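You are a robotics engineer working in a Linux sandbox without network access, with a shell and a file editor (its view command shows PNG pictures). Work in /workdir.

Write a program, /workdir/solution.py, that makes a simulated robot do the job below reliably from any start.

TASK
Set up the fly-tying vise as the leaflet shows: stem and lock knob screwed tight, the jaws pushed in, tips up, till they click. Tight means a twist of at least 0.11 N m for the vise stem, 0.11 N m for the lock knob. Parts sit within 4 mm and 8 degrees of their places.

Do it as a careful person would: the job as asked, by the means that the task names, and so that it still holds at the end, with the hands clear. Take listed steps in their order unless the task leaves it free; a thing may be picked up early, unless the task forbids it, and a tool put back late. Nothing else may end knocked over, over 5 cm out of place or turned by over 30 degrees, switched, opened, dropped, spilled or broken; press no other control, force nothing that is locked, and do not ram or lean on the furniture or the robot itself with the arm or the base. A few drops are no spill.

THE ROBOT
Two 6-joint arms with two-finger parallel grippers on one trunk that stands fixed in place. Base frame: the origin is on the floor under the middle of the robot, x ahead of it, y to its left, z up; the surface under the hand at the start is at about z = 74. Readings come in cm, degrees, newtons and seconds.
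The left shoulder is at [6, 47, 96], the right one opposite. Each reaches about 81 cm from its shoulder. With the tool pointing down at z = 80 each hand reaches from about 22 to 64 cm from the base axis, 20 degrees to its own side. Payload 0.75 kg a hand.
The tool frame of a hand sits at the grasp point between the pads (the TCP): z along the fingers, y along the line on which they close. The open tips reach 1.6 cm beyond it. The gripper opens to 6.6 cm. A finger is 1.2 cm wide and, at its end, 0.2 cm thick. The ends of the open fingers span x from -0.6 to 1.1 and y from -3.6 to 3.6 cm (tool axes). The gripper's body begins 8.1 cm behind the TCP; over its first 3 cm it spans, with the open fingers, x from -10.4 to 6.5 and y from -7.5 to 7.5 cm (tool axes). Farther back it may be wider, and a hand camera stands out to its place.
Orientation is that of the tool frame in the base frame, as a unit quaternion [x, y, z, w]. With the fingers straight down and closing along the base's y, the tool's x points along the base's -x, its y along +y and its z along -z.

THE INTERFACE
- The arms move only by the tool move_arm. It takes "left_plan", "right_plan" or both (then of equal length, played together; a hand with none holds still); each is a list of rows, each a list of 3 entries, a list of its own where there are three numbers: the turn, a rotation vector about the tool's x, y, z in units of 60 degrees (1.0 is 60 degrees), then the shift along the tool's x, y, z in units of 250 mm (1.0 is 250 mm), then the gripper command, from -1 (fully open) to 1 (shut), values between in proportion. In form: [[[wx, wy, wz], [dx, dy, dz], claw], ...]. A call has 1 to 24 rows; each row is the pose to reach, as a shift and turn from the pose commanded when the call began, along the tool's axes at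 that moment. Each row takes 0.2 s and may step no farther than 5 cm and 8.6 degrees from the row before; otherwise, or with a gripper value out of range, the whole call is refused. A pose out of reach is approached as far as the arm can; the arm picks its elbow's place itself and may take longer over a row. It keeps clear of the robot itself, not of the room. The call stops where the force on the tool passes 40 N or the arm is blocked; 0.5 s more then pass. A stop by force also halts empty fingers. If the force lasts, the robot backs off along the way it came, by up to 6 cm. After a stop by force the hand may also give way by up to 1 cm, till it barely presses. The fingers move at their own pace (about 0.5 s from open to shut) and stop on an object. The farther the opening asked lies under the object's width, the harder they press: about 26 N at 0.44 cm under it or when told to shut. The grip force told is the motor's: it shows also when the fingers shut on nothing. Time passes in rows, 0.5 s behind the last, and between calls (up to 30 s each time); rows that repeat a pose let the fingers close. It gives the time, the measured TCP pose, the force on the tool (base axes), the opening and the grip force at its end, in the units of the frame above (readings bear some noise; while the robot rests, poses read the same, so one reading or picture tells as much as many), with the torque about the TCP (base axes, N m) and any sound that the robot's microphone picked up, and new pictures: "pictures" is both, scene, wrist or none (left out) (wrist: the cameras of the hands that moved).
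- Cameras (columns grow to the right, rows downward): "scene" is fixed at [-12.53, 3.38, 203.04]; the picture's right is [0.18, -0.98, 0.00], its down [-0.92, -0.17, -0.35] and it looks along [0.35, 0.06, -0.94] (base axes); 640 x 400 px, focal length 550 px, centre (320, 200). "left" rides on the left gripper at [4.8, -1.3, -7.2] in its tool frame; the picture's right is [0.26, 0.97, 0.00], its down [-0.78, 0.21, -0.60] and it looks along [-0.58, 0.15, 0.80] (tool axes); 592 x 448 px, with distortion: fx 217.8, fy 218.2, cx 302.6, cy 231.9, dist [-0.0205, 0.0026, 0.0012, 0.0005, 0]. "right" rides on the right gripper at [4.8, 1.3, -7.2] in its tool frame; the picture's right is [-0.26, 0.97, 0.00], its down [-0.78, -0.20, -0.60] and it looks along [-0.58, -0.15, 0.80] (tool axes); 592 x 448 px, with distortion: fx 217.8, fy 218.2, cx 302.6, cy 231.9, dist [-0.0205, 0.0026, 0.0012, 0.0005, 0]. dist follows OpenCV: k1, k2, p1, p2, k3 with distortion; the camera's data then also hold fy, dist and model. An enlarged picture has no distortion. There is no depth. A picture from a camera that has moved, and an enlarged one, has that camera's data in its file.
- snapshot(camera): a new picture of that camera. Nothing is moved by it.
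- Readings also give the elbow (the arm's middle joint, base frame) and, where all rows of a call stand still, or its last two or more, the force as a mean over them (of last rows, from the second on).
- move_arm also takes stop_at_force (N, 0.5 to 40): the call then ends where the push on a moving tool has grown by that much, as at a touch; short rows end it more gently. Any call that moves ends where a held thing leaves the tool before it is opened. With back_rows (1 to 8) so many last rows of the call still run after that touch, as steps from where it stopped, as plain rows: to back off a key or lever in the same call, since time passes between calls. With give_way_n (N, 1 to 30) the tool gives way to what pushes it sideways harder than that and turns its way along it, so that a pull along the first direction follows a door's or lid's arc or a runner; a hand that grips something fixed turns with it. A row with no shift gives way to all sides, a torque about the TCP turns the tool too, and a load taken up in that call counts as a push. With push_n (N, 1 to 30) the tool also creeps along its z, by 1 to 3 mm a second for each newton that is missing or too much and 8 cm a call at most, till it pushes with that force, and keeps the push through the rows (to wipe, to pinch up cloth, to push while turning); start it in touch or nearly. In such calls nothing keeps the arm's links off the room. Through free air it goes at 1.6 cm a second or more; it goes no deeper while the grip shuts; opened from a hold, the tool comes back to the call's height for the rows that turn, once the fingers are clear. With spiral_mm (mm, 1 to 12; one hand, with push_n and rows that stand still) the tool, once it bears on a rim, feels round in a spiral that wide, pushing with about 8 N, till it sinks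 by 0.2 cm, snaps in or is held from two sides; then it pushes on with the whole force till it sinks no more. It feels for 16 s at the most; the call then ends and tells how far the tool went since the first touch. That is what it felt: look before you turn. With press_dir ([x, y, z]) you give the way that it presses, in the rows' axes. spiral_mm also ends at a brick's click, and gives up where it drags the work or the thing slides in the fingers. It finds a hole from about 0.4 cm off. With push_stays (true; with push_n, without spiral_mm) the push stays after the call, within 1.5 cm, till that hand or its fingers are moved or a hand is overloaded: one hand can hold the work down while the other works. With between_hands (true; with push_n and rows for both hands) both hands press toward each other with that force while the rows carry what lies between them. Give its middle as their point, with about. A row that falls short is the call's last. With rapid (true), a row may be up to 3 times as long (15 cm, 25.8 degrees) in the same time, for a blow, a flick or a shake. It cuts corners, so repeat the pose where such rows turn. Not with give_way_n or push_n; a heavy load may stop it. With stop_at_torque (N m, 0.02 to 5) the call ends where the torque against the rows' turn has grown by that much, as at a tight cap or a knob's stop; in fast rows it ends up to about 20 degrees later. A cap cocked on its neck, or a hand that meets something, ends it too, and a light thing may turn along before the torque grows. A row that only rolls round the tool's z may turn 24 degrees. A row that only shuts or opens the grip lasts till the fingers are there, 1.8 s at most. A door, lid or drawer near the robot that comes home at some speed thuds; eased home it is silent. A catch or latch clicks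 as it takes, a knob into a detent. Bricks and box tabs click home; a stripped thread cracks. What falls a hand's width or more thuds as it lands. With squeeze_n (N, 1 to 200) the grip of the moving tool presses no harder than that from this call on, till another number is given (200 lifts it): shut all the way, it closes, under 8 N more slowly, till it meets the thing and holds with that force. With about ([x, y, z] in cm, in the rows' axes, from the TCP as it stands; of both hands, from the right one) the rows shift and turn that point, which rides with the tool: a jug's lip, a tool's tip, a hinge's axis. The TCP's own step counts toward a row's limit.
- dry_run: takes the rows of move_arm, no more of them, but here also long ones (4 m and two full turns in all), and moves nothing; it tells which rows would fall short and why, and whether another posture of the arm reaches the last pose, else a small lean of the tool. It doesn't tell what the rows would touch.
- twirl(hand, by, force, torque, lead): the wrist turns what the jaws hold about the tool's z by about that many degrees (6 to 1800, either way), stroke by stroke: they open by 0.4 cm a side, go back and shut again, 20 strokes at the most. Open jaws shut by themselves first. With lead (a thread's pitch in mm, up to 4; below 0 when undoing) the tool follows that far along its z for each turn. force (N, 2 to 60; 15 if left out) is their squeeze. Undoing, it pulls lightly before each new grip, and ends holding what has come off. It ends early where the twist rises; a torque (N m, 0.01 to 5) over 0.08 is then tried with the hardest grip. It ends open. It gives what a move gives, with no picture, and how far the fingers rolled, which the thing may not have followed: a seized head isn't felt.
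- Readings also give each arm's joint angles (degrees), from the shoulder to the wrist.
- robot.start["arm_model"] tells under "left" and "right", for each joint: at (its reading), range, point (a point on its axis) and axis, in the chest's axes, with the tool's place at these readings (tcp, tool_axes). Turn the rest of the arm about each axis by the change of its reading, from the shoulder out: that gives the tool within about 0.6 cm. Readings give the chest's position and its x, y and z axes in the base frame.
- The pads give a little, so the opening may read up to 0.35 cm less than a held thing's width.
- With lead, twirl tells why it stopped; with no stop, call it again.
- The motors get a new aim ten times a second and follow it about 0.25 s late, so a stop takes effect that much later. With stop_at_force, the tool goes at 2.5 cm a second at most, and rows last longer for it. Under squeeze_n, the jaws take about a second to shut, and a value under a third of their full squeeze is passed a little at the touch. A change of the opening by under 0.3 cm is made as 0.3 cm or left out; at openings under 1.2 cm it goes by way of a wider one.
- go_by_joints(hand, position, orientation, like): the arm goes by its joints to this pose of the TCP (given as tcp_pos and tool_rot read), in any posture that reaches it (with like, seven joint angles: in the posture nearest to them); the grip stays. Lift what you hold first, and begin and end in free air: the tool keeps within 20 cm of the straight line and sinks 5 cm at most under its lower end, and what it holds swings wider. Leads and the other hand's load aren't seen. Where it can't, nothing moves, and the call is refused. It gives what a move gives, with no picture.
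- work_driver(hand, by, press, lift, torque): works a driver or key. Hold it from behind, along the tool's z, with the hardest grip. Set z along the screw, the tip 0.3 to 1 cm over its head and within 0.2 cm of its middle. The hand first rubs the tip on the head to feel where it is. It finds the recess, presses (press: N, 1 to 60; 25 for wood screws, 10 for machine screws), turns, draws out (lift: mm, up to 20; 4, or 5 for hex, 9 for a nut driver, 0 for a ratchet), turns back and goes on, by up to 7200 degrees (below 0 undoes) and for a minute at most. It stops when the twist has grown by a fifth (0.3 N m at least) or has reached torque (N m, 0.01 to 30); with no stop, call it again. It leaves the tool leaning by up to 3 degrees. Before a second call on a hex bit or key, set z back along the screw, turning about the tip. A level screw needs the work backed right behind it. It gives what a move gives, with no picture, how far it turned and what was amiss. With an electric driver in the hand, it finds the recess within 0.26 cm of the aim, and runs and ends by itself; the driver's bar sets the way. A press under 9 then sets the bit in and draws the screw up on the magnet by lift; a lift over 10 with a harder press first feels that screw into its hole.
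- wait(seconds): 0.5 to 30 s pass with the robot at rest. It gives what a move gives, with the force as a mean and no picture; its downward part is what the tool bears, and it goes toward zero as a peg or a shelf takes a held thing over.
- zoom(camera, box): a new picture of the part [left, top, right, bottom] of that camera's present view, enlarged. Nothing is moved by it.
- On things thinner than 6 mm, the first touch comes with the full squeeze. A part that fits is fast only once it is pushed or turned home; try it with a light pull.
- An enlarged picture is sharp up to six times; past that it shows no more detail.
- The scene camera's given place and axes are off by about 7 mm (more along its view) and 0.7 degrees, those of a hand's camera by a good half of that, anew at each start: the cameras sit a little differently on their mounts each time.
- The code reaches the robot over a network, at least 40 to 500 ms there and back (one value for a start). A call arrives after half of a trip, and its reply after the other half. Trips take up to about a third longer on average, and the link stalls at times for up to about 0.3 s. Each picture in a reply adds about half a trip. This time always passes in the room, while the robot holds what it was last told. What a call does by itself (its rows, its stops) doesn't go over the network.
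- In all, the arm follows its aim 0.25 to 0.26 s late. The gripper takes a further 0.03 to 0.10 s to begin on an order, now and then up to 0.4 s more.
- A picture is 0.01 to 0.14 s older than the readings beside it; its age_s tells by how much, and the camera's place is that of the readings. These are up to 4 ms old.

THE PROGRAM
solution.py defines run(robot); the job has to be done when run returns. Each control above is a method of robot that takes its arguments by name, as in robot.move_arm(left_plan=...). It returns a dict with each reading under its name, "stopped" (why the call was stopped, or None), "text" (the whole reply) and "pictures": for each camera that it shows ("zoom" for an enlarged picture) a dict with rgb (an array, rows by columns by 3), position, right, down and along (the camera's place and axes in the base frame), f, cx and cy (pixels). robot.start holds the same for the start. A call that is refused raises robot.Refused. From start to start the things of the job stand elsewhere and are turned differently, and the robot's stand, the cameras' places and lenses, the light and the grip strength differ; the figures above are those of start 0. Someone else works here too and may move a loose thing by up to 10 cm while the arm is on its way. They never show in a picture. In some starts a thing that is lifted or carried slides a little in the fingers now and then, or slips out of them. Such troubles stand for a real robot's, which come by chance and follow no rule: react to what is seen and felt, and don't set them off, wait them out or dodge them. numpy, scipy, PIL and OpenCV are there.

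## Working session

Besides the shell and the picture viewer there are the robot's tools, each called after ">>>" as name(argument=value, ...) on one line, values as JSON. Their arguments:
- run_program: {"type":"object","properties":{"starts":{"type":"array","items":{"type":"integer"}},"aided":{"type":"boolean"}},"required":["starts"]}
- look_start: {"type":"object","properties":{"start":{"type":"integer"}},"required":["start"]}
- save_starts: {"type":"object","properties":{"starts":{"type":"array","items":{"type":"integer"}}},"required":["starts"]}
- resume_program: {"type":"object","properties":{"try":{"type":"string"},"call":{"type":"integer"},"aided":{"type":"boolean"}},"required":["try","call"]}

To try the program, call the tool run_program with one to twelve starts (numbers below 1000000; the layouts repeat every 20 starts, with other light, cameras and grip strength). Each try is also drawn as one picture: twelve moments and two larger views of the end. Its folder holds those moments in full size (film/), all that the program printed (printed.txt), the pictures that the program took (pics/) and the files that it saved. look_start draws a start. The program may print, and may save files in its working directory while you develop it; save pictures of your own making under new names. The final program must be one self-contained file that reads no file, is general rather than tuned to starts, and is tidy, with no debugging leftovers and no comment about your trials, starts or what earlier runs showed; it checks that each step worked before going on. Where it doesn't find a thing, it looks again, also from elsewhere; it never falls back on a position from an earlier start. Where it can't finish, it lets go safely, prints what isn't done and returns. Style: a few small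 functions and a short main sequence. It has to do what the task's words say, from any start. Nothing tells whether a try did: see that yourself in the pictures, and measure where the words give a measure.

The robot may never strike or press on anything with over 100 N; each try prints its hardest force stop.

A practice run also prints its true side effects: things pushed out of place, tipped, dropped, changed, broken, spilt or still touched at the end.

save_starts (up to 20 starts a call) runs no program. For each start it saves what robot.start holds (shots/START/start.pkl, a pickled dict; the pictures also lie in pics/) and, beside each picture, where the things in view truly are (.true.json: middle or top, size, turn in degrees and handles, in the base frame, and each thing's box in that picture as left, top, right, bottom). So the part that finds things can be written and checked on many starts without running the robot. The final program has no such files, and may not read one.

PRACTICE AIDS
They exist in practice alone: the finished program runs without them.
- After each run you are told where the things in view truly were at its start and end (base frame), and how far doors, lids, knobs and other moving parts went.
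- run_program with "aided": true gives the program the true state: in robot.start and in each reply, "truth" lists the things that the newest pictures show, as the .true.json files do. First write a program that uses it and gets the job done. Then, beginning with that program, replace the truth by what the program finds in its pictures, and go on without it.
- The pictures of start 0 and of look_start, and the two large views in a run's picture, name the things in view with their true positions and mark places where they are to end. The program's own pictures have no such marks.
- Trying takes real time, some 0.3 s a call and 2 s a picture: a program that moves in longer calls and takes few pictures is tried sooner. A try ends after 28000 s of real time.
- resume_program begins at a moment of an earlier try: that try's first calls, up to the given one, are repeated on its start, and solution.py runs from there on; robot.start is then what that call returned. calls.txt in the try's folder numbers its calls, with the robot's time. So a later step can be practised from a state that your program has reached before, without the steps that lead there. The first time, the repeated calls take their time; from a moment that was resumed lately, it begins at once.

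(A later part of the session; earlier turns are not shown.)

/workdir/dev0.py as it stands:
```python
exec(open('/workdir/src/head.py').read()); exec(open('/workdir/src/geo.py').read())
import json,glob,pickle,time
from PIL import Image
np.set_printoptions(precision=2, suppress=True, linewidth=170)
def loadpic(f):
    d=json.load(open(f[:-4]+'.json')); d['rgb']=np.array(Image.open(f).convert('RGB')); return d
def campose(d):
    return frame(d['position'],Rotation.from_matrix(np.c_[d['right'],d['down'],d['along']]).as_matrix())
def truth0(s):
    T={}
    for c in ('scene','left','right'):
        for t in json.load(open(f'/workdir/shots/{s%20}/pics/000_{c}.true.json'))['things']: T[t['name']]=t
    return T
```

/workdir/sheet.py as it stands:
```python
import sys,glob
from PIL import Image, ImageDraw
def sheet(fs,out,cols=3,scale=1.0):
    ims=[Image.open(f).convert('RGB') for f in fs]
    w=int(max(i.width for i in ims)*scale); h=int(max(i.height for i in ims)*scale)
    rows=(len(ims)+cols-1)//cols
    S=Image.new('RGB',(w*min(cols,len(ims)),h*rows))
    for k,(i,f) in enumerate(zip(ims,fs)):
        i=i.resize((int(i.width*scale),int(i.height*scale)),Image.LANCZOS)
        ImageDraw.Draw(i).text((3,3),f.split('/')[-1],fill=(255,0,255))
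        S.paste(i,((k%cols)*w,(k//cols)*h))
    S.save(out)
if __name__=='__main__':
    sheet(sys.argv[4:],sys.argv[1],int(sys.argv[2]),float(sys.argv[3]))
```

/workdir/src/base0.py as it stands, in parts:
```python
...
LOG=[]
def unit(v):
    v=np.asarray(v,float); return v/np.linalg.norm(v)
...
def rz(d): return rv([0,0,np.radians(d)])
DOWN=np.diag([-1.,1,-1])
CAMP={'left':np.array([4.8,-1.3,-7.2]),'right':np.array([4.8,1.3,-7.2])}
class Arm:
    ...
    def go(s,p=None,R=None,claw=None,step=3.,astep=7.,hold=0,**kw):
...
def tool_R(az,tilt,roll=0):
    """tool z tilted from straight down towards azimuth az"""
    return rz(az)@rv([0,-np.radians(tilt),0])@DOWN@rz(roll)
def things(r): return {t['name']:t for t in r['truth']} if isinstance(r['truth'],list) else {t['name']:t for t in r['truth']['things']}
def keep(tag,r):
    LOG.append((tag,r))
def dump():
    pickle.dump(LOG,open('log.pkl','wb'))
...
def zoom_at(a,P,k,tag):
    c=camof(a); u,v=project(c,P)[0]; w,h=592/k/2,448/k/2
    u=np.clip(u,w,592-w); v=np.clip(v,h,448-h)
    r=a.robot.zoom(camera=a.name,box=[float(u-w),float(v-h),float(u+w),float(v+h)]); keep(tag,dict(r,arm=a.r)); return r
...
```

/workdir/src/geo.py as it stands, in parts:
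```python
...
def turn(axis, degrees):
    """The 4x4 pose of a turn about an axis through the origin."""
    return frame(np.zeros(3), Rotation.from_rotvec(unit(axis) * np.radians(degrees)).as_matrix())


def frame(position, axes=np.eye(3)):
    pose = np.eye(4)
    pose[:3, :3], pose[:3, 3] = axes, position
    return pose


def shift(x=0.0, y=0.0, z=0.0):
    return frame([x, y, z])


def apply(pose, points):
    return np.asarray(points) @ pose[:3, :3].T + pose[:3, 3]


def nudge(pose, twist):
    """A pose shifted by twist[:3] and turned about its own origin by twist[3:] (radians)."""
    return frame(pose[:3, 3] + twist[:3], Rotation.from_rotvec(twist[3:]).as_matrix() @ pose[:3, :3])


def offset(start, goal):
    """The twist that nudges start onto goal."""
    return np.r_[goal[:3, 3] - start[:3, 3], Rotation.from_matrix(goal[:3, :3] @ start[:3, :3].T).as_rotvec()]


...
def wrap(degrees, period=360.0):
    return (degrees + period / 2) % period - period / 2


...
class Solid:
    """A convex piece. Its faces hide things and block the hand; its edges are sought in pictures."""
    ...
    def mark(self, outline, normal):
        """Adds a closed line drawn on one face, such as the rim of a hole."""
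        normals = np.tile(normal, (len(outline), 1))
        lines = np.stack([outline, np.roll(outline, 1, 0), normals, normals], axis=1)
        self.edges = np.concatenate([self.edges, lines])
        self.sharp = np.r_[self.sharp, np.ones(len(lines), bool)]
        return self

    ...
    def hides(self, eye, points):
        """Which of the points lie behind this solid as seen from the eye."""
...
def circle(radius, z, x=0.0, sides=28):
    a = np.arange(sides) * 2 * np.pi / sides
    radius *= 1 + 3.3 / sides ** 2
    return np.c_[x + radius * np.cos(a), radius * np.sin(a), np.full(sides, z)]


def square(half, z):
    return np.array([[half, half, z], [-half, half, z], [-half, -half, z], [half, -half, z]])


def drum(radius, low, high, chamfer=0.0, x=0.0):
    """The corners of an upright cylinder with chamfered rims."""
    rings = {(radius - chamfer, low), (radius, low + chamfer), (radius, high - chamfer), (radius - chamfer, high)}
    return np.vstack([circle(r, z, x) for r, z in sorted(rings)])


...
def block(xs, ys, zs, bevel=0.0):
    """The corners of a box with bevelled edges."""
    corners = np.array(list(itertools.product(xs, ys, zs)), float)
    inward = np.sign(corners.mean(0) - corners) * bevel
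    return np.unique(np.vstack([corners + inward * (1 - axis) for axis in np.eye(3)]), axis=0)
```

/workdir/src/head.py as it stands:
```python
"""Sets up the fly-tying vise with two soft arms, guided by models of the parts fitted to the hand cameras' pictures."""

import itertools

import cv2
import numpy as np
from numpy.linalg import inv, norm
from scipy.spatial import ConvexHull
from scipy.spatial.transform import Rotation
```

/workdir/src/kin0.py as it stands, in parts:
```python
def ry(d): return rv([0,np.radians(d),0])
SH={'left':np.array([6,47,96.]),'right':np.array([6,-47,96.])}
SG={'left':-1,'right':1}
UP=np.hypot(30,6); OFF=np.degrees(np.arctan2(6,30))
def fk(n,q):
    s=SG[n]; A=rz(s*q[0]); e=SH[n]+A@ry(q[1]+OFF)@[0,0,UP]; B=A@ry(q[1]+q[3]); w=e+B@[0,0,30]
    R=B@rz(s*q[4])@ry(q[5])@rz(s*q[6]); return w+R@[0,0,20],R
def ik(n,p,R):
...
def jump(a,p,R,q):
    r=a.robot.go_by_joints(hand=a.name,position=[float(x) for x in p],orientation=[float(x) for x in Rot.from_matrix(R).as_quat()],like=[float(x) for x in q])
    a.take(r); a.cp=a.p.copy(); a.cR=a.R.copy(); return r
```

View /workdir/v/a.png

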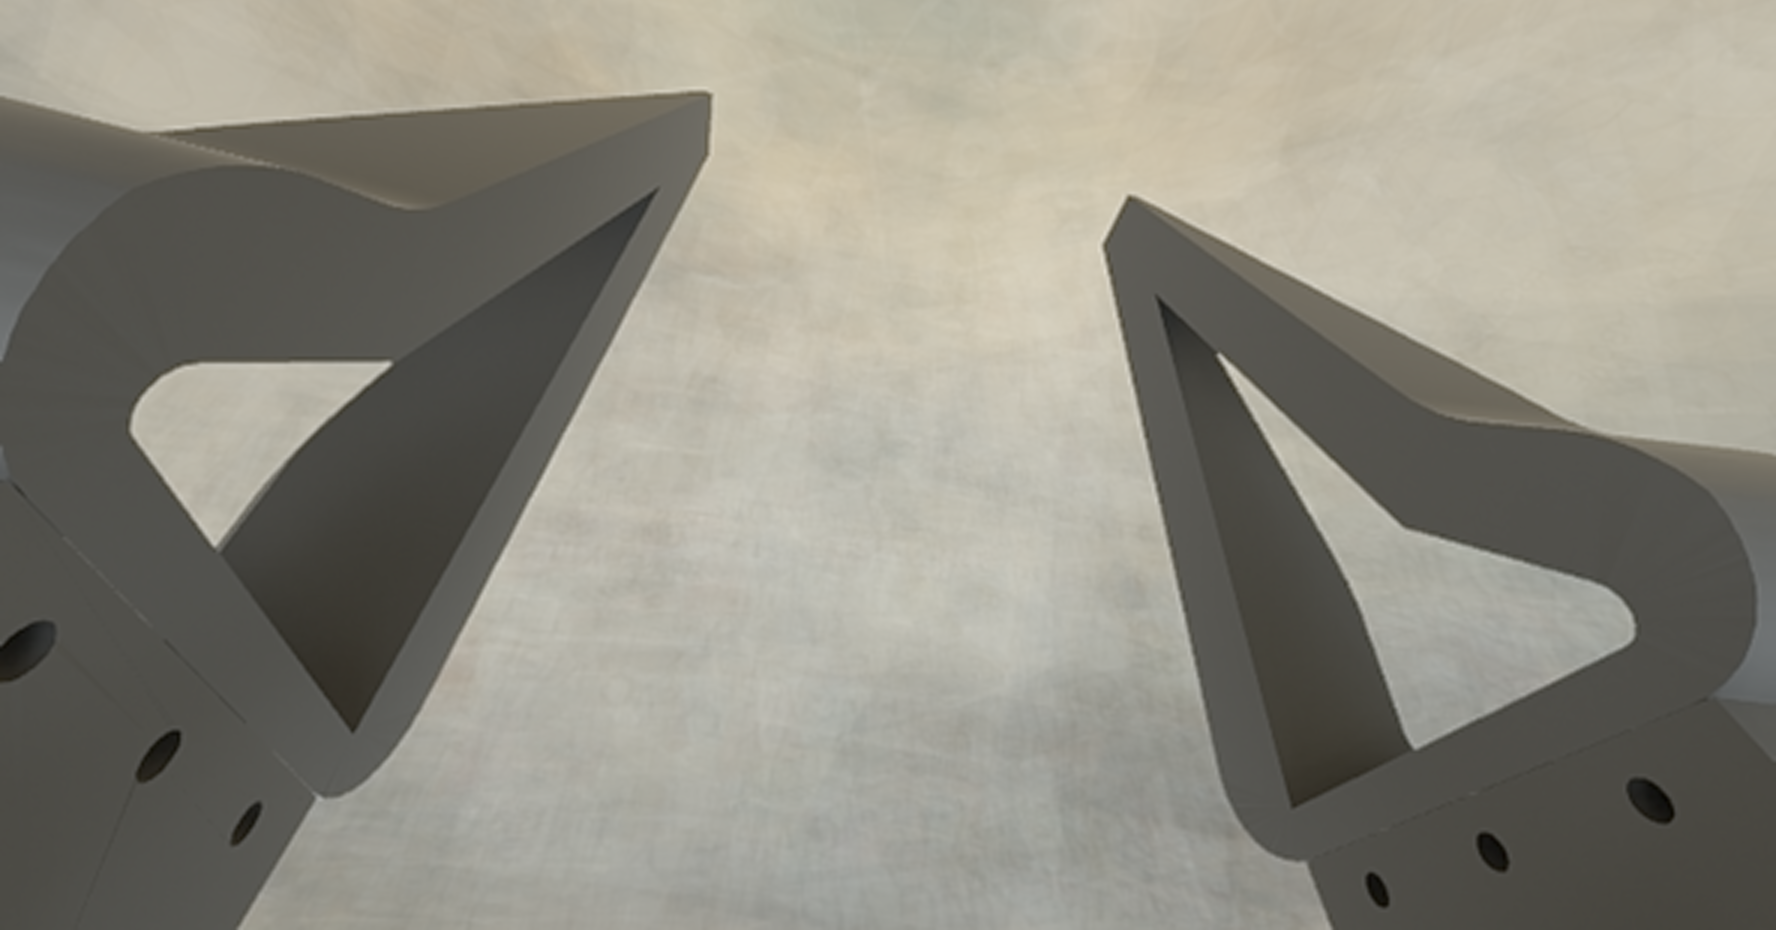

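View /workdir/v/b.png

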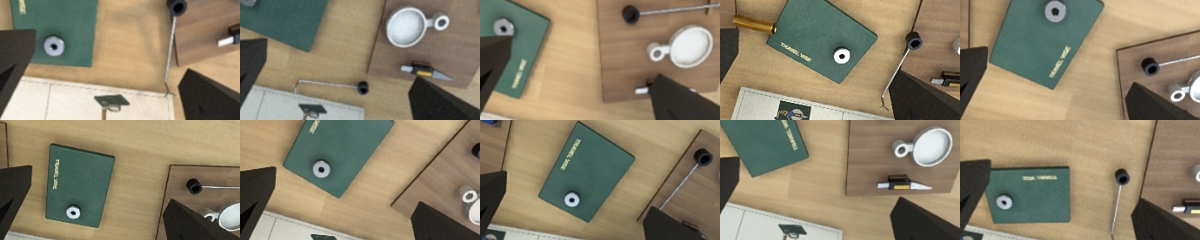

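```bash
cd /workdir; python3 - <<'E'
exec(open('/workdir/dev0.py').read())
from scipy.optimize import least_squares
st=pickle.load(open(f'/workdir/shots/11/start.pkl','rb')); h='left'
H=frame(st[h+'_tcp_pos'],Rotation.from_quat(st[h+'_tool_rot']).as_matrix()); M=inv(H)@campose(st['pictures'][h])
A=np.array([(711,93),(708,154),(659,187),(354,733),(415,716),(318,797),(246,823),(158,756),(440,207)],float)
B=np.array([(1131,196),(1104,246),(1157,293),(1293,807),(1220,785),(1307,861),(1378,889),(1493,852),(1440,411)],float)
def bp(P,M,y):
    P=(P+[0.5,420.5])/3
    d=np.c_[(P[:,0]-303.5)/208.7,(P[:,1]-233.9)/208.7,np.ones(len(P))]@M[:3,:3].T
    return M[:3,3]+d*((y-M[1,3])/d[:,1])[:,None]
print(np.c_[bp(A,M,-3.3),bp(B,M,3.3)])
idx=[0,1,2,3,5,6,7]
def res(t):
    N=nudge(M,t); return np.r_[(bp(A,N,-3.3)-bp(B,N,3.3))[idx].ravel()/0.02,t[:3]/0.3,t[3:]/0.006]
t=least_squares(res,np.zeros(6)).x; N=nudge(M,t); print(t[:3],np.degrees(t[3:])); print(np.c_[bp(A,N,-3.3),bp(B,N,3.3)])
E
python3 -c "
import pickle
from PIL import Image
Image.open('/workdir/shots/16/pics/000_scene.png').crop((180,0,420,180)).resize((960,720),Image.LANCZOS).point(lambda v:(v/255)**0.5*255).save('/workdir/v/b.png')
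Image.open('/workdir/shots/11/pics/000_scene.png').crop((380,0,620,220)).resize((786,720),Image.LANCZOS).point(lambda v:(v/255)**0.5*255).save('/workdir/v/c.png')
"; python3 sheet.py v/a.png 2 0.8 v/b.png v/c.png
```

```text
[[ 0.89 -3.3   1.76  1.01  3.3   1.51]
 [-0.17 -3.3   1.87  0.03  3.3   1.52]
 [ 0.58 -3.3  -0.58  0.58  3.3  -0.45]
 [-0.08 -3.3  -5.92 -0.6   3.3  -5.73]
 [-0.8  -3.3  -5.6  -1.42  3.3  -5.38]
 [-0.11 -3.3  -6.2  -0.67  3.3  -6.04]
 [ 0.44 -3.3  -6.43 -0.09  3.3  -6.28]
 [ 1.35 -3.3  -6.43  0.91  3.3  -6.28]
 [ 2.54 -3.3  -4.33  2.42  3.3  -4.15]]
[ 0.    0.29 -0.  ] [1.51 0.   0.9 ]
[[ 0.93 -3.3   1.69  0.94  3.3   1.63]
 [-0.08 -3.3   1.72 -0.06  3.3   1.66]
 [ 0.52 -3.3  -0.48  0.55  3.3  -0.41]
 [-0.47 -3.3  -5.86 -0.46  3.3  -5.67]
 [-1.2  -3.3  -5.53 -1.29  3.3  -5.32]
 [-0.52 -3.3  -6.17 -0.53  3.3  -5.97]
 [ 0.04 -3.3  -6.41  0.05  3.3  -6.21]
 [ 1.02 -3.3  -6.4   1.02  3.3  -6.21]
 [ 2.38 -3.3  -4.14  2.44  3.3  -4.16]]
```

View /workdir/v/a.png

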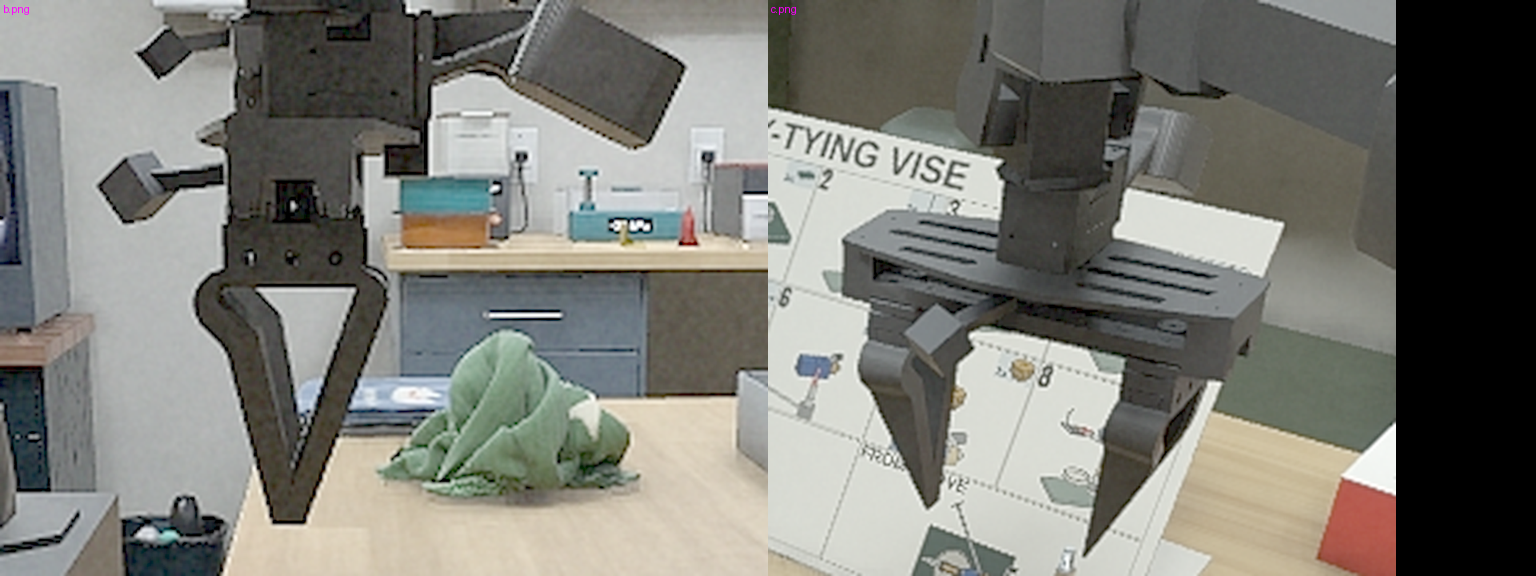

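```bash
cd /workdir; cat > src/pic.py <<'E'
# ---------------------------------------------------------------- pictures

class Picture:
    """An undistorted picture of a hand's camera, with its edges made ready for matching."""

    def __init__(self, side, data):
        self.side, self.rgb = side, data["rgb"]
        self.f, self.centre = data["f"], np.array([data["cx"], data["cy"]]) - 0.5
        self.size = np.array(self.rgb.shape[1::-1])
        self.tone = cv2.GaussianBlur(np.log(self.rgb.astype(np.float32) + 30), (0, 0), 0.9)
        self.slopes = np.dstack([cv2.Scharr(self.tone, -1, dx, 1 - dx, scale=1 / 32) for dx in (1, 0)])
        self.distances = self.edge_distances()

    def edge_distances(self):
        """For each of twelve directions, the distance of every pixel from an edge that faces that way."""
        gx, gy = np.split(self.slopes, 2, axis=2)
        xx, yy, xy = (gx * gx).mean(2), (gy * gy).mean(2), (gx * gy).mean(2)
        facing, strength = np.arctan2(2 * xy, xx - yy) / 2, np.sqrt(np.hypot(xx - yy, 2 * xy)) * 4000
        ridges = cv2.Canny(*[(strength * f(facing)).astype(np.int16) for f in (np.cos, np.sin)], 50, 90, L2gradient=True)
        apart = [np.abs(wrap(np.degrees(facing) - 15 * k, 180)) for k in range(12)]
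        return np.array([cv2.distanceTransform(np.uint8((ridges == 0) | (a > 19)), cv2.DIST_L2, 3) for a in apart])

    def pixels(self, seen):
        return self.centre + self.f * seen[..., :2] / np.maximum(seen[..., 2:], 0.1)

    def rays(self, pixels):
        flat = (np.asarray(pixels) - self.centre) / self.f
        return np.concatenate([flat, np.ones_like(flat[..., :1])], axis=-1)

    def inside(self, pixels, margin=3):
        return ((pixels > margin) & (pixels < self.size - 1 - margin)).all(-1)

    def edge_distance(self, pixels, normals):
        way = np.round(np.degrees(np.arctan2(normals[:, 1], normals[:, 0])) / 15).astype(int) % 12
        at = np.clip(np.round(pixels), 0, self.size - 1).astype(int)
        return np.where(self.inside(pixels, 0), self.distances[way, at[..., 1], at[..., 0]], 99)

    def crossings(self, pixels, normals, reach):
        """Offsets and weights of the edges that a short line across each outline point meets."""
        steps, tangents = np.arange(-reach - 1, reach + 2), normals[:, ::-1] * [-1, 1]
        lines = pixels[:, None] + steps[:, None] * normals[:, None]
        slopes = sum(sample(self.slopes, lines + k * tangents[:, None]) for k in (-1.5, 0, 1.5)) / 3
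        across, along = [norm(slopes[..., :3] * d[:, :1, None] + slopes[..., 3:] * d[:, 1:, None], axis=2)
                         for d in (normals, tangents)]
        before, here, after = across[:, :-2], across[:, 1:-1], across[:, 2:]
        clear = np.maximum(here - 2 * along[:, 1:-1], 0) * (here > before) * (here >= after)
        places = steps[1:-1] + np.clip((after - before) / (2 * (2 * here - before - after) + 1e-9), -1, 1)
        return places, clear ** 2 / (clear ** 2 + 0.03 ** 2) * (0.4 + 0.6 * here / (here.max(1, keepdims=True) + 1e-9))


def sample(image, pixels):
    pixels = pixels.astype(np.float32)
    layers = [cv2.remap(np.ascontiguousarray(image[..., k:k + 3]), pixels, None, cv2.INTER_LINEAR,
                        borderMode=cv2.BORDER_REPLICATE) for k in range(0, image.shape[2], 3)]
    return np.concatenate(layers, axis=-1)


E
cat > src/est.py <<'E'
# ---------------------------------------------------------------- what the robot believes

class Belief:
    """A Kalman filter over named poses and parameter vectors."""

    def __init__(self):
        self.value, self.span, self.cov = {}, {}, np.zeros((0, 0))

    def reset(self, name, value, spread):
        """Gives an entry a new value with these standard deviations, unrelated to all other entries."""
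        if name not in self.span:
            self.span[name] = slice(len(self.cov), len(self.cov) + len(spread))
            self.cov = np.pad(self.cov, (0, len(spread)))
        self.value[name] = value
        self.cov[self.span[name]] = self.cov[:, self.span[name]] = 0
        self.loosen(name, spread)

    def loosen(self, name, spread):
        self.cov[self.span[name], self.span[name]] += np.diag(np.square(spread))

    def moved(self, step):
        return {name: nudge(v, step[self.span[name]]) if v.ndim == 2 else v + step[self.span[name]]
                for name, v in self.value.items()}

    def slope(self, pose_of, names):
        """How the twist of a pose worked out from the named entries changes with all entries."""
        now, slope = pose_of(self.value), np.zeros((6, len(self.cov)))
        for name in names:
            v, span = self.value[name], self.span[name]
            for k, step in enumerate(np.eye(span.stop - span.start) * 1e-4):
                changed = {**self.value, name: nudge(v, step) if v.ndim == 2 else v + step}
                slope[:, span.start + k] = offset(now, pose_of(changed)) / 1e-4
        return slope

    def root(self):
        powers, ways = np.linalg.eigh(self.cov)
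        return ways * np.sqrt(np.maximum(powers, 0))


def doubt(cm, degrees, cm_z=None, degrees_z=None):
    """Standard deviations for a twist."""
    return np.r_[cm, cm, cm if cm_z is None else cm_z,
                 np.radians([degrees, degrees, degrees if degrees_z is None else degrees_z])]


def outline(picture, seen_as, solids, blockers, spacing):
    """Points (camera frame) on the visible edges of a thing, and the edges' normals in the picture."""
    edges, sharp = np.concatenate([s.edges for s in solids]), np.concatenate([s.sharp for s in solids])
    facing = (edges[:, 2:] * (inv(seen_as)[:3, 3] - edges[:, :1])).sum(2) > 0
    ends = apply(seen_as, edges[(facing[:, 0] != facing[:, 1]) | (facing[:, 0] & sharp), :2])
    ends = ends[(ends[..., 2] > 1.5).all(1)]
    runs = np.diff(picture.pixels(ends), axis=1)[:, 0]
    lengths = norm(runs, axis=1) + 1e-9
    marks = np.arange(spacing / 2, lengths.sum(), spacing)
    which = np.searchsorted(np.cumsum(lengths), marks)
    back = (np.cumsum(lengths)[which] - marks) / lengths[which]
    points = ends[which, 1] + back[:, None] * (ends[which, 0] - ends[which, 1])
    normals = (runs / lengths[:, None])[which, ::-1] * [-1, 1]
    shown = picture.inside(picture.pixels(points))
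    shown[shown] = ~hidden(points[shown], blockers)
    return points[shown], normals[shown]


def hidden(points, blockers):
    covered = np.zeros(len(points), bool)
    for pose, solids in blockers:
        back = inv(pose)
        local = apply(back, points)
        for solid in solids:
            covered |= solid.hides(back[:3, 3], local)
    return covered


def pixel_slopes(picture, points, origin):
    """How the pixels of points move with a twist about this origin (all in the camera frame)."""
    by_shift = np.zeros((len(points), 2, 3))
    by_shift[:, :, :2], by_shift[:, :, 2] = np.eye(2), -points[:, :2] / points[:, 2:]
    by_shift *= picture.f / points[:, 2, None, None]
    return np.concatenate([by_shift, np.cross((points - origin)[:, None], by_shift)], axis=2)


def search(views, rng):
    """The step, in standard deviations, that lays the outlines best on the pictures' edges."""
    views = [(p, u[::len(u) // 120 + 1], n[::len(u) // 120 + 1], s[::len(u) // 120 + 1]) for p, u, n, s, _ in views]
    across = np.concatenate([np.einsum("ni,nij->nj", n, s) for _, _, n, s in views])
    _, swing, ways = np.linalg.svd(across / np.sqrt(len(across)), full_matrices=False)
    swing, ways = swing[:8], ways[:8]
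    best, slack = np.zeros((1, len(swing))), max(swing[0], 1.6)
    for count in (3000, 1500, 1000, 1000, 800, 800):
        spread = np.minimum(slack / swing, 1) * (1.3 if len(best) == 1 else 0.8)
        tries = np.vstack([best, best[rng.integers(len(best), size=count)] + rng.normal(size=(count, len(swing))) * spread])
        slack = max(slack * 0.45, 1.2)
        misses = np.hstack([p.edge_distance(u + np.moveaxis(s @ ways.T @ tries.T, 2, 0), n) for p, u, n, s in views])
        cost = np.minimum(misses / (slack + 1.3), 1).mean(1) + 0.004 * (tries ** 2).sum(1)
        best = tries[np.argsort(cost)[:count // 40]]
        if slack == 1.2 and count < 1500:
            break
    return best[0] @ ways


def refine(views, so_far, reach):
    """Fits the outlines to nearby edges: a further step, the information gained, and the share that fits."""
    rows, places, weights, noise = [], [], [], []
    for picture, pixels, normals, slopes, depth in views:
        place, weight = picture.crossings(pixels, normals, reach)
        rows.append(np.einsum("ni,nij->nj", normals, slopes))
        places.append(place)
        weights.append(weight)
        noise.append(np.hypot(0.5, 0.012 * picture.f / depth))
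    rows, places, weights, noise = [np.concatenate(a) for a in (rows, places, weights, noise)]
    worth, step = min(1, 40 * len(views) / len(rows)), np.zeros(len(so_far))
    for blur in np.linspace(reach / 3, 0, 6).tolist() + [0, 0]:
        miss = places - (rows @ step)[:, None]
        match = weights * np.exp(-0.5 * (miss / (1.3 * noise[:, None] + blur)) ** 2)
        trust = match.sum(1) / (match.sum(1) + 0.15)
        aim = (match * places).sum(1) / (match.sum(1) + 1e-12)
        weighted = rows.T * (worth * trust / noise ** 2)
        information = weighted @ rows + np.eye(len(step))
        step = np.linalg.solve(information, weighted @ aim - so_far)
    return step, information, (match.max(1) > 0.25).mean()


E
cat > cal_an.py <<'E'
exec(open('/workdir/dev0.py').read())
exec(open('src/pic.py').read()); exec(open('src/est.py').read())
exec('\n'.join(l for l in open('src/base0.py').read().split('\n') if l.startswith(('from scipy','def rv','def rz')))); exec(open('src/kin0.py').read())
import sys
rng=np.random.default_rng(0)
def finger(s):
    inner=[(0.7,3.3,1.6),(-0.4,3.3,1.6),(-2.7,3.6,-6),(2.9,3.6,-6),(0,3.6,1.6),(2.9,6.5,-6),(-2.7,6.5,-6),(-3,3.4,-9),(3,3.4,-9)]
    return Solid(np.array(inner)*[1,s,1]+[0,-0.3*s,0.3])
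FING=[finger(1),finger(-1)]
PH=1.8; BX=4.2
def shapes():
    return {'vise pedestal':[Solid(block((-7.5,7.5),(-5.5,5.5),(0,PH),0.1),creases=False),Solid(drum(1.2,PH,2.8,0.1,BX)).mark(circle(0.4,2.8,BX),Z)],
     'vise stem board':[Solid(block((-9,9),(-8,8),(0,0.8)))],'vise jaws board':[Solid(block((-10.5,10.5),(-9.5,9.5),(0,0.8)))]}
S=shapes()
def views_of(B,val,pic,name,G,root,spacing=5):
    E=val['eye']; rel=inv(E)@val[name]
    bl=[(inv(E)@val[n],S[n]) for n in S]+[(inv(pic.M),FING)]
    pts,nrm=outline(pic,rel,S[name],bl,spacing)
    if len(pts)<15: return None
    return [(pic,pic.pixels(pts),nrm,pixel_slopes(pic,pts,rel[:3,3])@G@root,pts[:,2])]
def fit(B,pic,name):
    G=B.slope(lambda v:inv(v['eye'])@v[name],['eye',name]); root=B.root()
    v=views_of(B,B.value,pic,name,G,root)
    if v is None: return 0,0
    z=search(v,rng)
    for reach in (7,4,3):
        v=views_of(B,B.moved(root@z),pic,name,G,root)
        if v is None: return 0,0
        st,info,sup=refine(v,z,reach); z=z+st
    if sup>0.55:
        B.value=B.moved(root@z); B.cov=root@inv(info)@root.T
    return sup,len(v[0][1])
def draw(B,pic):
    im=cv2.resize(pic.rgb,None,fx=2,fy=2,interpolation=cv2.INTER_CUBIC)
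    G=np.zeros((6,1))
    for n in S:
        v=views_of(B,B.value,pic,n,G,np.eye(1),4)
        if v:
            for u in v[0][1]: cv2.circle(im,tuple(int(x) for x in np.round((u+0.5)*2-0.5)),1,(255,0,0),-1)
    return im
if __name__=='__main__':
  for run,s in (('004_start11',11),('004_start6',6)):
    T=truth0(s); st=pickle.load(open(f'shots/{s}/start.pkl','rb')); B=Belief()
    for n in S: B.reset(n,shift(*T[n]['centre'][:2],74)@turn(Z,T[n]['yaw']),doubt(0.03,0.01,0.005,0.3))
    fs=sorted(glob.glob(f'runs/{run}/pics/*zoom.png')); sides=[l.split()[0] for l in open(f'runs/{run}/printed.txt') if ' dt ' in l]
    out=[]; last={}
    for k,(f,h) in enumerate(zip(fs,sides)):
        d=loadpic(f); pic=Picture(h,d); E0=campose(d)
        pic.M=inv(frame(st[h+'_tcp_pos'],Rotation.from_quat(st[h+'_tool_rot']).as_matrix()))@campose(st['pictures'][h])
        H=E0@inv(pic.M); qs=[q for q in ik(h,H[:3,3],H[:3,:3]) if abs(q[5])>12 and abs(q[4])<103]
        B.reset('eye',E0,doubt(0.8,2.5)); t0=time.time()
        res=[fit(B,pic,n) for n in S]
        if res[0][0]<=0.55: res[0]=fit(B,pic,'vise pedestal')
        e=offset(H,B.value['eye']@inv(pic.M)); sd=np.sqrt(np.diag(B.cov)[B.span['eye']])
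        if k%6==0: print(k,h,'%.1fs'%(time.time()-t0),' '.join('%.2f/%d'%r for r in res),e[:3],np.degrees(e[3:]),'sd %.2f %.2f'%(sd[:3].max(),np.degrees(sd[3:].max())),qs[0] if qs else None)
        if qs: out.append(dict(h=h,q=qs[0],H=H,M=pic.M,E=B.value['eye'],cov=B.cov[B.span['eye'],B.span['eye']].copy(),res=res,f=f))
        if k in (1,3,50) and s==11: Image.fromarray(draw(B,pic)).save(f'v/d{k}.png')
    pickle.dump(out,open(f'v/cal{s}.pkl','wb'))
E
timeout 300 python3 cal_an.py; python3 sheet.py v/a.png 2 0.8 v/d1.png v/d50.png
```

```text
0 left 0.0s 0.00/0 0.00/0 0.94/113 [0.04 0.27 0.15] [-0.73  0.17  0.37] sd 0.36 0.67 [ 26.45   7.45   0.   102.31   0.11  71.91 116.36]
6 left 0.1s 0.71/133 0.95/74 0.93/137 [-0.08  0.66  0.37] [-1.36  0.07  0.44] sd 0.11 0.20 [  34.99   14.46    0.     86.76    0.15   81.23 -168.73]
12 left 0.1s 0.74/125 0.86/49 0.92/52 [0.44 0.17 0.58] [-1.02  1.65  0.2 ] sd 0.15 0.29 [ 46.2   25.62   0.    76.19   0.08  79.24 -97.1 ]
18 left 0.1s 0.79/89 0.89/101 0.93/160 [-0.05  0.32  0.33] [-0.46  0.33  0.18] sd 0.08 0.16 [ 33.61 -26.58   0.   135.49  -5.67  42.35  10.26]
24 left 0.1s 0.84/45 0.00/0 0.94/174 [-0.27  0.4   0.33] [ 0.57 -0.22  0.28] sd 0.13 0.17 [ -30.82  -12.61    0.    145.99   52.69   61.72 -123.23]
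30 left 0.1s 0.75/125 0.84/90 0.44/80 [-1.48 -1.33  0.08] [ 1.52 -2.43  1.77] sd 0.10 0.24 [ 68.08  29.98   0.    75.35 -30.19  79.35  99.36]
36 left 0.1s 0.79/91 0.92/48 0.86/92 [-0.67  0.18  0.57] [-0.23 -0.99  0.65] sd 0.12 0.23 [ 35.69  11.04   0.   106.84   4.75  49.48 -83.57]
42 left 0.1s 0.77/115 0.89/90 0.94/157 [0.   0.2  0.43] [-0.35  0.48  0.33] sd 0.06 0.13 [ 32.78 -24.73   0.   139.17 -13.38  38.75  24.92]
48 right 0.1s 0.92/48 0.91/163 1.00/28 [ 0.34 -0.25  0.01] [-1.1  -1.31  1.28] sd 0.08 0.20 [52.5  18.33  0.   94.38 -4.77 54.5  32.56]
54 right 0.1s 1.00/94 0.78/137 0.00/0 [0.05 0.21 0.1 ] [-1.65 -1.42  0.13] sd 0.12 0.27 [  53.57   38.22    0.     60.57   -0.15   82.83 -154.87]
60 right 0.1s 0.87/124 0.76/136 0.96/113 [ 0.3  -0.03 -0.15] [-1.74 -1.36  0.13] sd 0.08 0.16 [49.6  38.44  0.   50.92  6.93 79.67 46.93]
66 right 0.1s 0.78/98 0.92/143 0.86/97 [ 0.23 -0.16  0.28] [-0.29 -2.09  1.11] sd 0.05 0.13 [ 69.64  15.19   0.    97.98 -29.28  53.78  68.06]
72 right 0.1s 0.76/107 0.82/147 0.86/126 [-0.07  0.01  0.69] [ 0.27 -2.33  1.34] sd 0.06 0.12 [ 81.74  28.13   0.    87.8  -49.09  65.98 101.23]
0 left 0.0s 0.00/0 0.00/0 0.92/119 [ 0.18 -0.29  0.06] [-2.22 -0.32  5.58] sd 0.29 0.53 [ 23.26  -3.83   0.   115.67   0.09  69.27 113.08]
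6 left 0.1s 0.83/139 0.87/46 0.00/0 [0.21 0.3  0.65] [-1.7   3.59  5.26] sd 0.08 0.21 [ 30.36  14.46   0.   111.4   35.55  42.44 -76.87]
12 left 0.1s 0.96/56 1.00/30 0.92/120 [-0.41 -0.26  0.27] [-2.44  0.84  5.17] sd 0.17 0.27 [32.57  7.39  0.   92.71 -0.22 82.12 -4.34]
18 left 0.1s 0.79/89 0.78/67 0.44/117 [-2.31  0.52  1.33] [-2.88 -0.02  6.89] sd 0.12 0.22 [ 34.56 -11.32   0.   139.74   7.98  23.38 -12.77]
24 left 0.1s 1.00/32 0.00/0 0.95/149 [-0.41  0.47  0.14] [-3.61  0.61  5.19] sd 0.11 0.22 [ 27.25  -0.58   0.   112.65  -0.02  68.29 -16.15]
30 left 0.1s 0.80/156 0.00/0 0.95/104 [-0.22 -0.52  0.35] [-2.17  0.41  5.33] sd 0.09 0.21 [ 50.58  24.26   0.    85.03  -0.09  72.15 120.73]
36 left 0.1s 0.98/55 0.00/0 0.96/104 [-0.18 -0.65 -0.54] [ 0.83 -0.69  5.54] sd 0.10 0.21 [ 28.38   0.96   0.   120.65   0.    59.61 163.15]
42 left 0.1s 0.69/132 0.00/0 0.92/142 [-0.72 -0.26 -0.02] [-3.1  -1.22  5.59] sd 0.17 0.35 [ 30.73   2.53   0.   112.52  -0.19  66.61  49.51]
48 right 0.1s 0.95/61 0.89/143 0.90/70 [-1.22 -0.27  0.7 ] [ 6.07  4.69 -6.17] sd 0.06 0.15 [60.2  20.09  0.   91.59 -6.99 56.14 41.12]
54 right 0.1s 0.90/63 0.80/130 0.95/62 [-1.09 -0.78  0.38] [ 5.97  5.7  -4.16] sd 0.14 0.24 [ 60.59  13.39   0.    81.71 -14.73  83.77 -25.32]
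60 right 0.1s 0.82/87 0.84/159 0.90/48 [-0.5  -0.82  1.02] [ 5.67  4.93 -6.8 ] sd 0.08 0.15 [ 59.77  14.31   0.   103.7    3.9   34.37  -7.02]
66 right 0.1s 0.77/77 0.88/130 0.93/106 [-1.48 -0.52  0.23] [ 4.51  6.63 -5.48] sd 0.06 0.13 [ 77.43  20.41   0.    90.38 -30.23  59.9   74.4 ]
72 right 0.1s 1.00/20 0.94/138 0.00/0 [-0.29  0.15  0.94] [ 5.92  4.47 -5.48] sd 0.19 0.39 [ 57.04  29.17   0.    73.48  -0.33  79.13 162.67]
```

View /workdir/v/a.png

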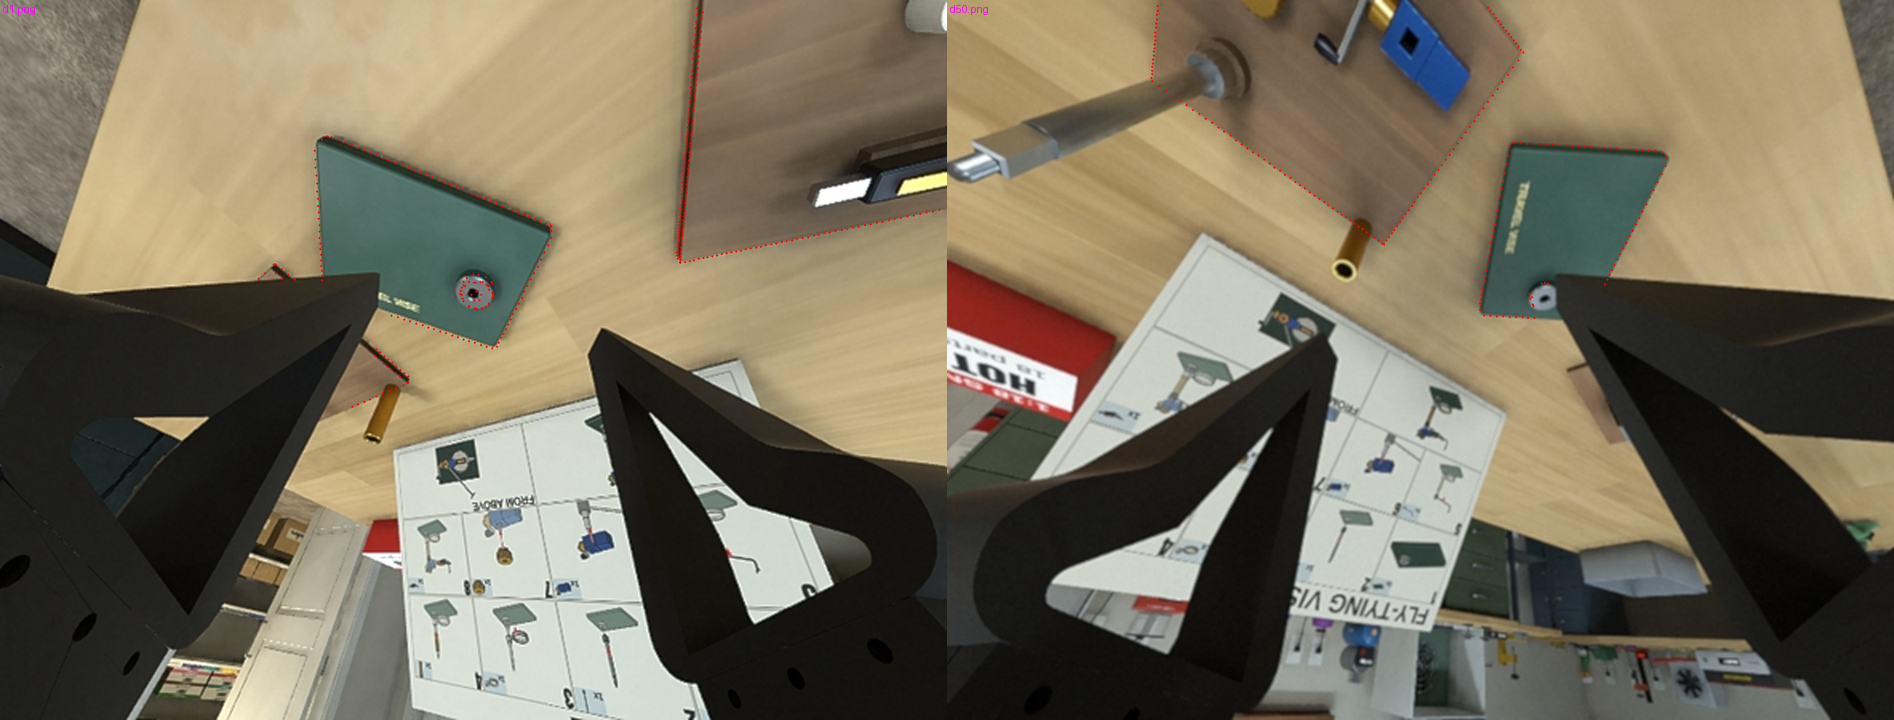

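```bash
cd /workdir; cat > cal_fit.py <<'E'
exec(open('/workdir/dev0.py').read())
exec('\n'.join(l for l in open('src/base0.py').read().split('\n') if l.startswith(('from scipy','def rv','def rz')))); exec(open('src/kin0.py').read())
from scipy.optimize import least_squares
J=[0,1,3,4,5,6]
def FK(h,q): return frame(*fk(h,q))
def grav(h,q):
    def U(q):
        s=SG[h]; A=rz(s*q[0]); e=A@ry(q[1]+OFF)@[0,0,UP]; B=A@ry(q[1]+q[3]); w=e+B@[0,0,30]; R=B@rz(s*q[4])@ry(q[5])@rz(s*q[6])
        return 0.8*e[2]*0.7+0.8*(e[2]+w[2])/2+0.9*(w+R@[0,0,8])[2]
    g=np.zeros(6)
    for i,j in enumerate(J):
        d=np.zeros(7); d[j]=0.1; g[i]=-(U(q+d)-U(q))/np.radians(0.1)*0.098
    return g
for s in (11,6):
  D=pickle.load(open(f'v/cal{s}.pkl','rb'))
  for h in ('left','right'):
    d=[x for x in D if x['h']==h]
    for i,x in enumerate(d): x['dq']=np.sign(x['q']-d[i-1]['q'])[J] if i else np.zeros(6); x['g']=grav(h,x['q'])
    d=[x for x in d if sum(r[0]>0.7 for r in x['res'])>=2]
    groups={'off':(6,3),'mount':(6,1),'sag':(6,1),'base':(6,1),'gain':(6,1.5),'lash':(6,.5),'gsign':(6,.5)}
    def model(x,p):
        q=x['q'].copy(); q[J]+=p['off']+p['sag']*x['g']+p['gain']*np.radians(x['q'][J])+p['lash']*x['dq']+p['gsign']*np.tanh(x['g']/0.05)
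        Hh=FK(h,q)@inv(FK(h,x['q']))@x['H']
        Hh=shift(*SH[h])@nudge(np.eye(4),p['base']*[.5,.5,.5,.01,.01,.01])@shift(*-SH[h])@Hh
        return Hh@nudge(x['M'],p['mount']*[.4,.4,.4,.01,.01,.01])
    for use in (['off','mount'],['off','mount','sag'],['off','mount','sag','base'],['off','mount','sag','gain'],['off','mount','sag','lash'],['off','mount','sag','gsign']):
        def unpack(v):
            p={k:np.zeros(6) for k in groups}
            for i,k in enumerate(use): p[k]=v[6*i:6*i+6]*groups[k][1]
            return p
        W=[np.linalg.cholesky(inv(x['cov']+np.diag([.05**2]*3+[.002**2]*3))).T for x in d]
        def res(v):
            p=unpack(v); return np.r_[np.concatenate([w@offset(model(x,p),x['E']) for x,w in zip(d,W)]),v]
        r=least_squares(res,np.zeros(6*len(use)),loss='soft_l1',max_nfev=12); p=unpack(r.x)
        e=np.array([offset(model(x,p)@inv(x['M']),x['E']@inv(x['M'])) for x in d])
        print(s,h,len(d),use[2:],'cost %.0f'%r.cost,'mad',np.median(abs(e[:,:3]),0)*1.48,np.degrees(np.median(abs(e[:,3:]),0))*1.48, use[-1],p[use[-1]], ('off',p['off'],p['mount']*[.4,.4,.4,.57,.57,.57]) if len(use)==3 else '')
E
timeout 500 python3 cal_fit.py
```

```text
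11 left 41 [] cost 348 mad [0.24 0.35 0.21] [0.34 0.6  0.24] mount [-0.21 -0.13 -0.49 -0.05  0.31  0.01] 
11 left 41 ['sag'] cost 337 mad [0.21 0.35 0.22] [0.38 0.59 0.22] sag [ 0.    0.02  0.11  0.82 -0.08  0.  ] ('off', array([-0.07, -0.78,  0.04,  0.27, -0.15,  0.19]), array([-0.07, -0.06, -0.18, -0.04,  0.09,  0.01]))
11 left 41 ['sag', 'base'] cost 264 mad [0.18 0.22 0.18] [0.3  0.39 0.25] base [-0.33  0.51  0.1  -0.94  0.68 -0.  ] 
11 left 41 ['sag', 'gain'] cost 319 mad [0.24 0.23 0.24] [0.29 0.64 0.34] gain [ 0.66 -0.49  0.04 -0.21 -0.28  0.03] 
11 left 41 ['sag', 'lash'] cost 327 mad [0.25 0.29 0.24] [0.4  0.6  0.28] lash [ 0.09  0.04  0.02  0.04 -0.04  0.03] 
11 left 41 ['sag', 'gsign'] cost 337 mad [0.2  0.35 0.22] [0.38 0.59 0.22] gsign [-0.   -0.02  0.   -0.03 -0.01  0.  ] 
11 right 24 [] cost 142 mad [0.27 0.14 0.16] [0.29 0.69 0.28] mount [-0.03 -1.02 -0.14 -0.52 -0.47  0.12] 
11 right 24 ['sag'] cost 140 mad [0.26 0.17 0.15] [0.3  0.66 0.27] sag [ 0.   -0.04  0.17 -0.2  -0.26  0.  ] ('off', array([ 0.58,  0.63, -0.88, -2.17,  0.16,  0.47]), array([-0.01, -0.41, -0.1 , -0.3 , -0.27,  0.07]))
11 right 24 ['sag', 'base'] cost 126 mad [0.19 0.12 0.14] [0.34 0.48 0.22] base [ 1.03 -0.26 -0.41  1.21  0.1   0.07] 
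11 right 24 ['sag', 'gain'] cost 128 mad [0.23 0.18 0.16] [0.31 0.53 0.18] gain [ 0.67 -1.18 -0.01  0.42  0.02  0.01] 
11 right 24 ['sag', 'lash'] cost 138 mad [0.23 0.17 0.15] [0.28 0.6  0.22] lash [ 0.03 -0.02 -0.03  0.03 -0.01  0.  ] 
11 right 24 ['sag', 'gsign'] cost 140 mad [0.26 0.17 0.15] [0.31 0.64 0.27] gsign [ 0.    0.02 -0.02  0.04  0.    0.  ] 
6 left 41 [] cost 369 mad [0.18 0.26 0.18] [0.37 0.37 0.29] mount [ 0.94 -0.14 -1.06  1.06 -0.34 -0.16] 
6 left 41 ['sag'] cost 357 mad [0.19 0.24 0.16] [0.38 0.31 0.26] sag [-0.    0.03  0.03  0.65 -0.39  0.  ] ('off', array([-0.46, -0.57,  0.59,  2.17, -1.11,  4.03]), array([ 0.37, -0.07, -0.43,  0.57, -0.2 , -0.09]))
6 left 41 ['sag', 'base'] cost 293 mad [0.15 0.16 0.13] [0.29 0.4  0.18] base [-0.68  0.59 -0.48 -0.09  0.72  0.02] 
6 left 41 ['sag', 'gain'] cost 346 mad [0.18 0.21 0.16] [0.35 0.39 0.28] gain [ 0.41 -0.21 -0.09  0.07 -0.35  0.05] 
6 left 41 ['sag', 'lash'] cost 349 mad [0.17 0.23 0.14] [0.36 0.35 0.28] lash [ 0.08 -0.04 -0.03  0.02 -0.04  0.03] 
6 left 41 ['sag', 'gsign'] cost 356 mad [0.18 0.24 0.15] [0.37 0.3  0.27] gsign [ 0.   -0.02  0.02 -0.05 -0.09  0.  ] 
6 right 28 [] cost 283 mad [0.32 0.22 0.25] [0.36 0.57 0.26] mount [ 1.03  0.59  0.96 -0.52 -0.02  0.05] 
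6 right 28 ['sag'] cost 280 mad [0.23 0.32 0.31] [0.36 0.53 0.32] sag [-0.    0.16  0.44  0.17 -0.03  0.  ] ('off', array([-2.22, -4.29,  1.53,  7.3 , -2.51,  1.54]), array([ 0.59,  0.29, -0.01, -0.32,  0.12,  0.03]))
6 right 28 ['sag', 'base'] cost 288 mad [0.33 0.21 0.26] [0.53 0.62 0.22] base [-0.28 -0.63 -0.2   0.36  0.4  -0.12] 
6 right 28 ['sag', 'gain'] cost 269 mad [0.36 0.24 0.29] [0.33 0.59 0.29] gain [-0.21  0.64 -0.45 -0.3  -0.25 -0.05] 
6 right 28 ['sag', 'lash'] cost 331 mad [0.33 0.38 0.26] [0.61 0.55 0.32] lash [ 0.12  0.1  -0.08 -0.03  0.03  0.02] 
6 right 28 ['sag', 'gsign'] cost 687 mad [0.42 0.92 0.36] [1.92 0.96 0.35] gsign [-0.   -0.01  0.02  0.07  0.    0.  ] 
```

```bash
cd /workdir; cat > exp/survey2.py <<'E'
import faulthandler
def views(a,P,specs,k,tag):
    for az,tilt,roll,dist in specs:
        Rm=tool_R(az,tilt,roll); p=np.array(P)-Rm@(CAMP[a.name]+unit([-0.15,0,1])*dist)
        qs=sorted([q for q in ik(a.name,p,Rm) if abs(q[5])>10],key=lambda q:abs(q[4]))
        if not qs: print('skip',tag,az,tilt,roll); continue
        hi=p.copy(); hi[2]=max(p[2],100)
        qh=sorted(ik(a.name,hi,Rm),key=lambda q:abs(q-qs[0]).max())
        if not qh: print('skiphi',tag,az,tilt,roll); continue
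        try:
            a.cp=a.p.copy(); a.cR=a.R.copy()
            if a.p[2]<99: a.go([a.p[0],a.p[1],100],step=4.5)
            jump(a,hi,Rm,qh[0]); a.go(p,Rm,step=4.5,hold=1)
        except a.robot.Refused as e: print(e); continue
        zoom_at(a,P,1,tag); zoom_at(a,P,k,tag)
def run(robot):
    faulthandler.dump_traceback_later(480,exit=True)
    try: main(robot)
    finally: dump()
def main(robot):
    keep('start',robot.start)
    T=things(robot.start); C=lambda n:np.array(T[n]['centre'])
    L=Arm(robot,'left'); R=Arm(robot,'right')
    first=abs(C('vise pedestal')[1]-6.3)<0.5
    a=L if first else R
    for claw in (-1,-0.3,0.4,0.85,-1):
        a.go(claw=claw,hold=5); keep('finger',dict(robot.zoom(camera=a.name,box=[0,0,592,448]),arm=a.r)); print(claw,a.gap)
    if first:
        R.go([25,-30,108],DOWN)
        L.go([40,15,95],DOWN)
        for d in ([.1,0,0],[-.1,0,0],[0,.1,0],[0,-.1,0],[0,0,.1],[0,0,-.1]):
            p0=L.p.copy(); o=[]
            for i in range(6):
                L.go(L.cp+d); o.append(L.p-p0)
            print('steps',d,np.array(o).T.round(2).tolist(),L.f,L.r['time_s'])
        for n,k in (('clippings dish',2.5),('vise jaws',2.5),('bobbin cradle',1.7),('vise pedestal',2)):
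            views(L,C(n),[(0,0,0,20),(0,0,120,20),(-70,50,0,21),(60,50,0,21)]+([(-30,60,0,22)] if n=='vise jaws' else []),k,n)
        views(L,C('rotary head'),[(-80,62,0,24),(-60,55,0,24)],5,'rotary head')
    else:
        L.go([25,30,108],DOWN)
        views(R,C('rotary head'),[(0,0,0,22),(0,0,60,22),(40,35,0,22)],3.5,'rotary head')
        views(R,C('lock knob'),[(0,0,0,22),(0,0,-60,22),(60,45,0,22),(10,45,0,22)],5,'lock knob')
        views(R,C('spacer sleeve'),[(0,0,0,22),(60,20,0,30)],4,'spacer sleeve')
        views(R,C('vise stem')+[0,0,7],[(30,60,0,18),(80,60,0,18),(0,0,0,16)],4,'vise stem')
        views(R,C('vise stem')-[0,0,6],[(70,50,0,24)],4,'vise stem')
        R.go(R.cp+[0,0,10])
        jump(R,[34,-18,103],tool_R(90,80),ik('right',np.array([34,-18,103.]),tool_R(90,80))[0])
        for roll in (0,45,90,135):
            p=np.array([36,10,105.]); jump(L,p,tool_R(0,0,roll-90),ik('left',p,tool_R(0,0,roll-90))[0])
            zoom_at(R,p+[0,0,6],1.5,'hand'); LOG[-1][1]['arm']=L.r
E
cat src/base0.py src/kin0.py exp/survey2.py > solution.py
```

```text
(no output)
```

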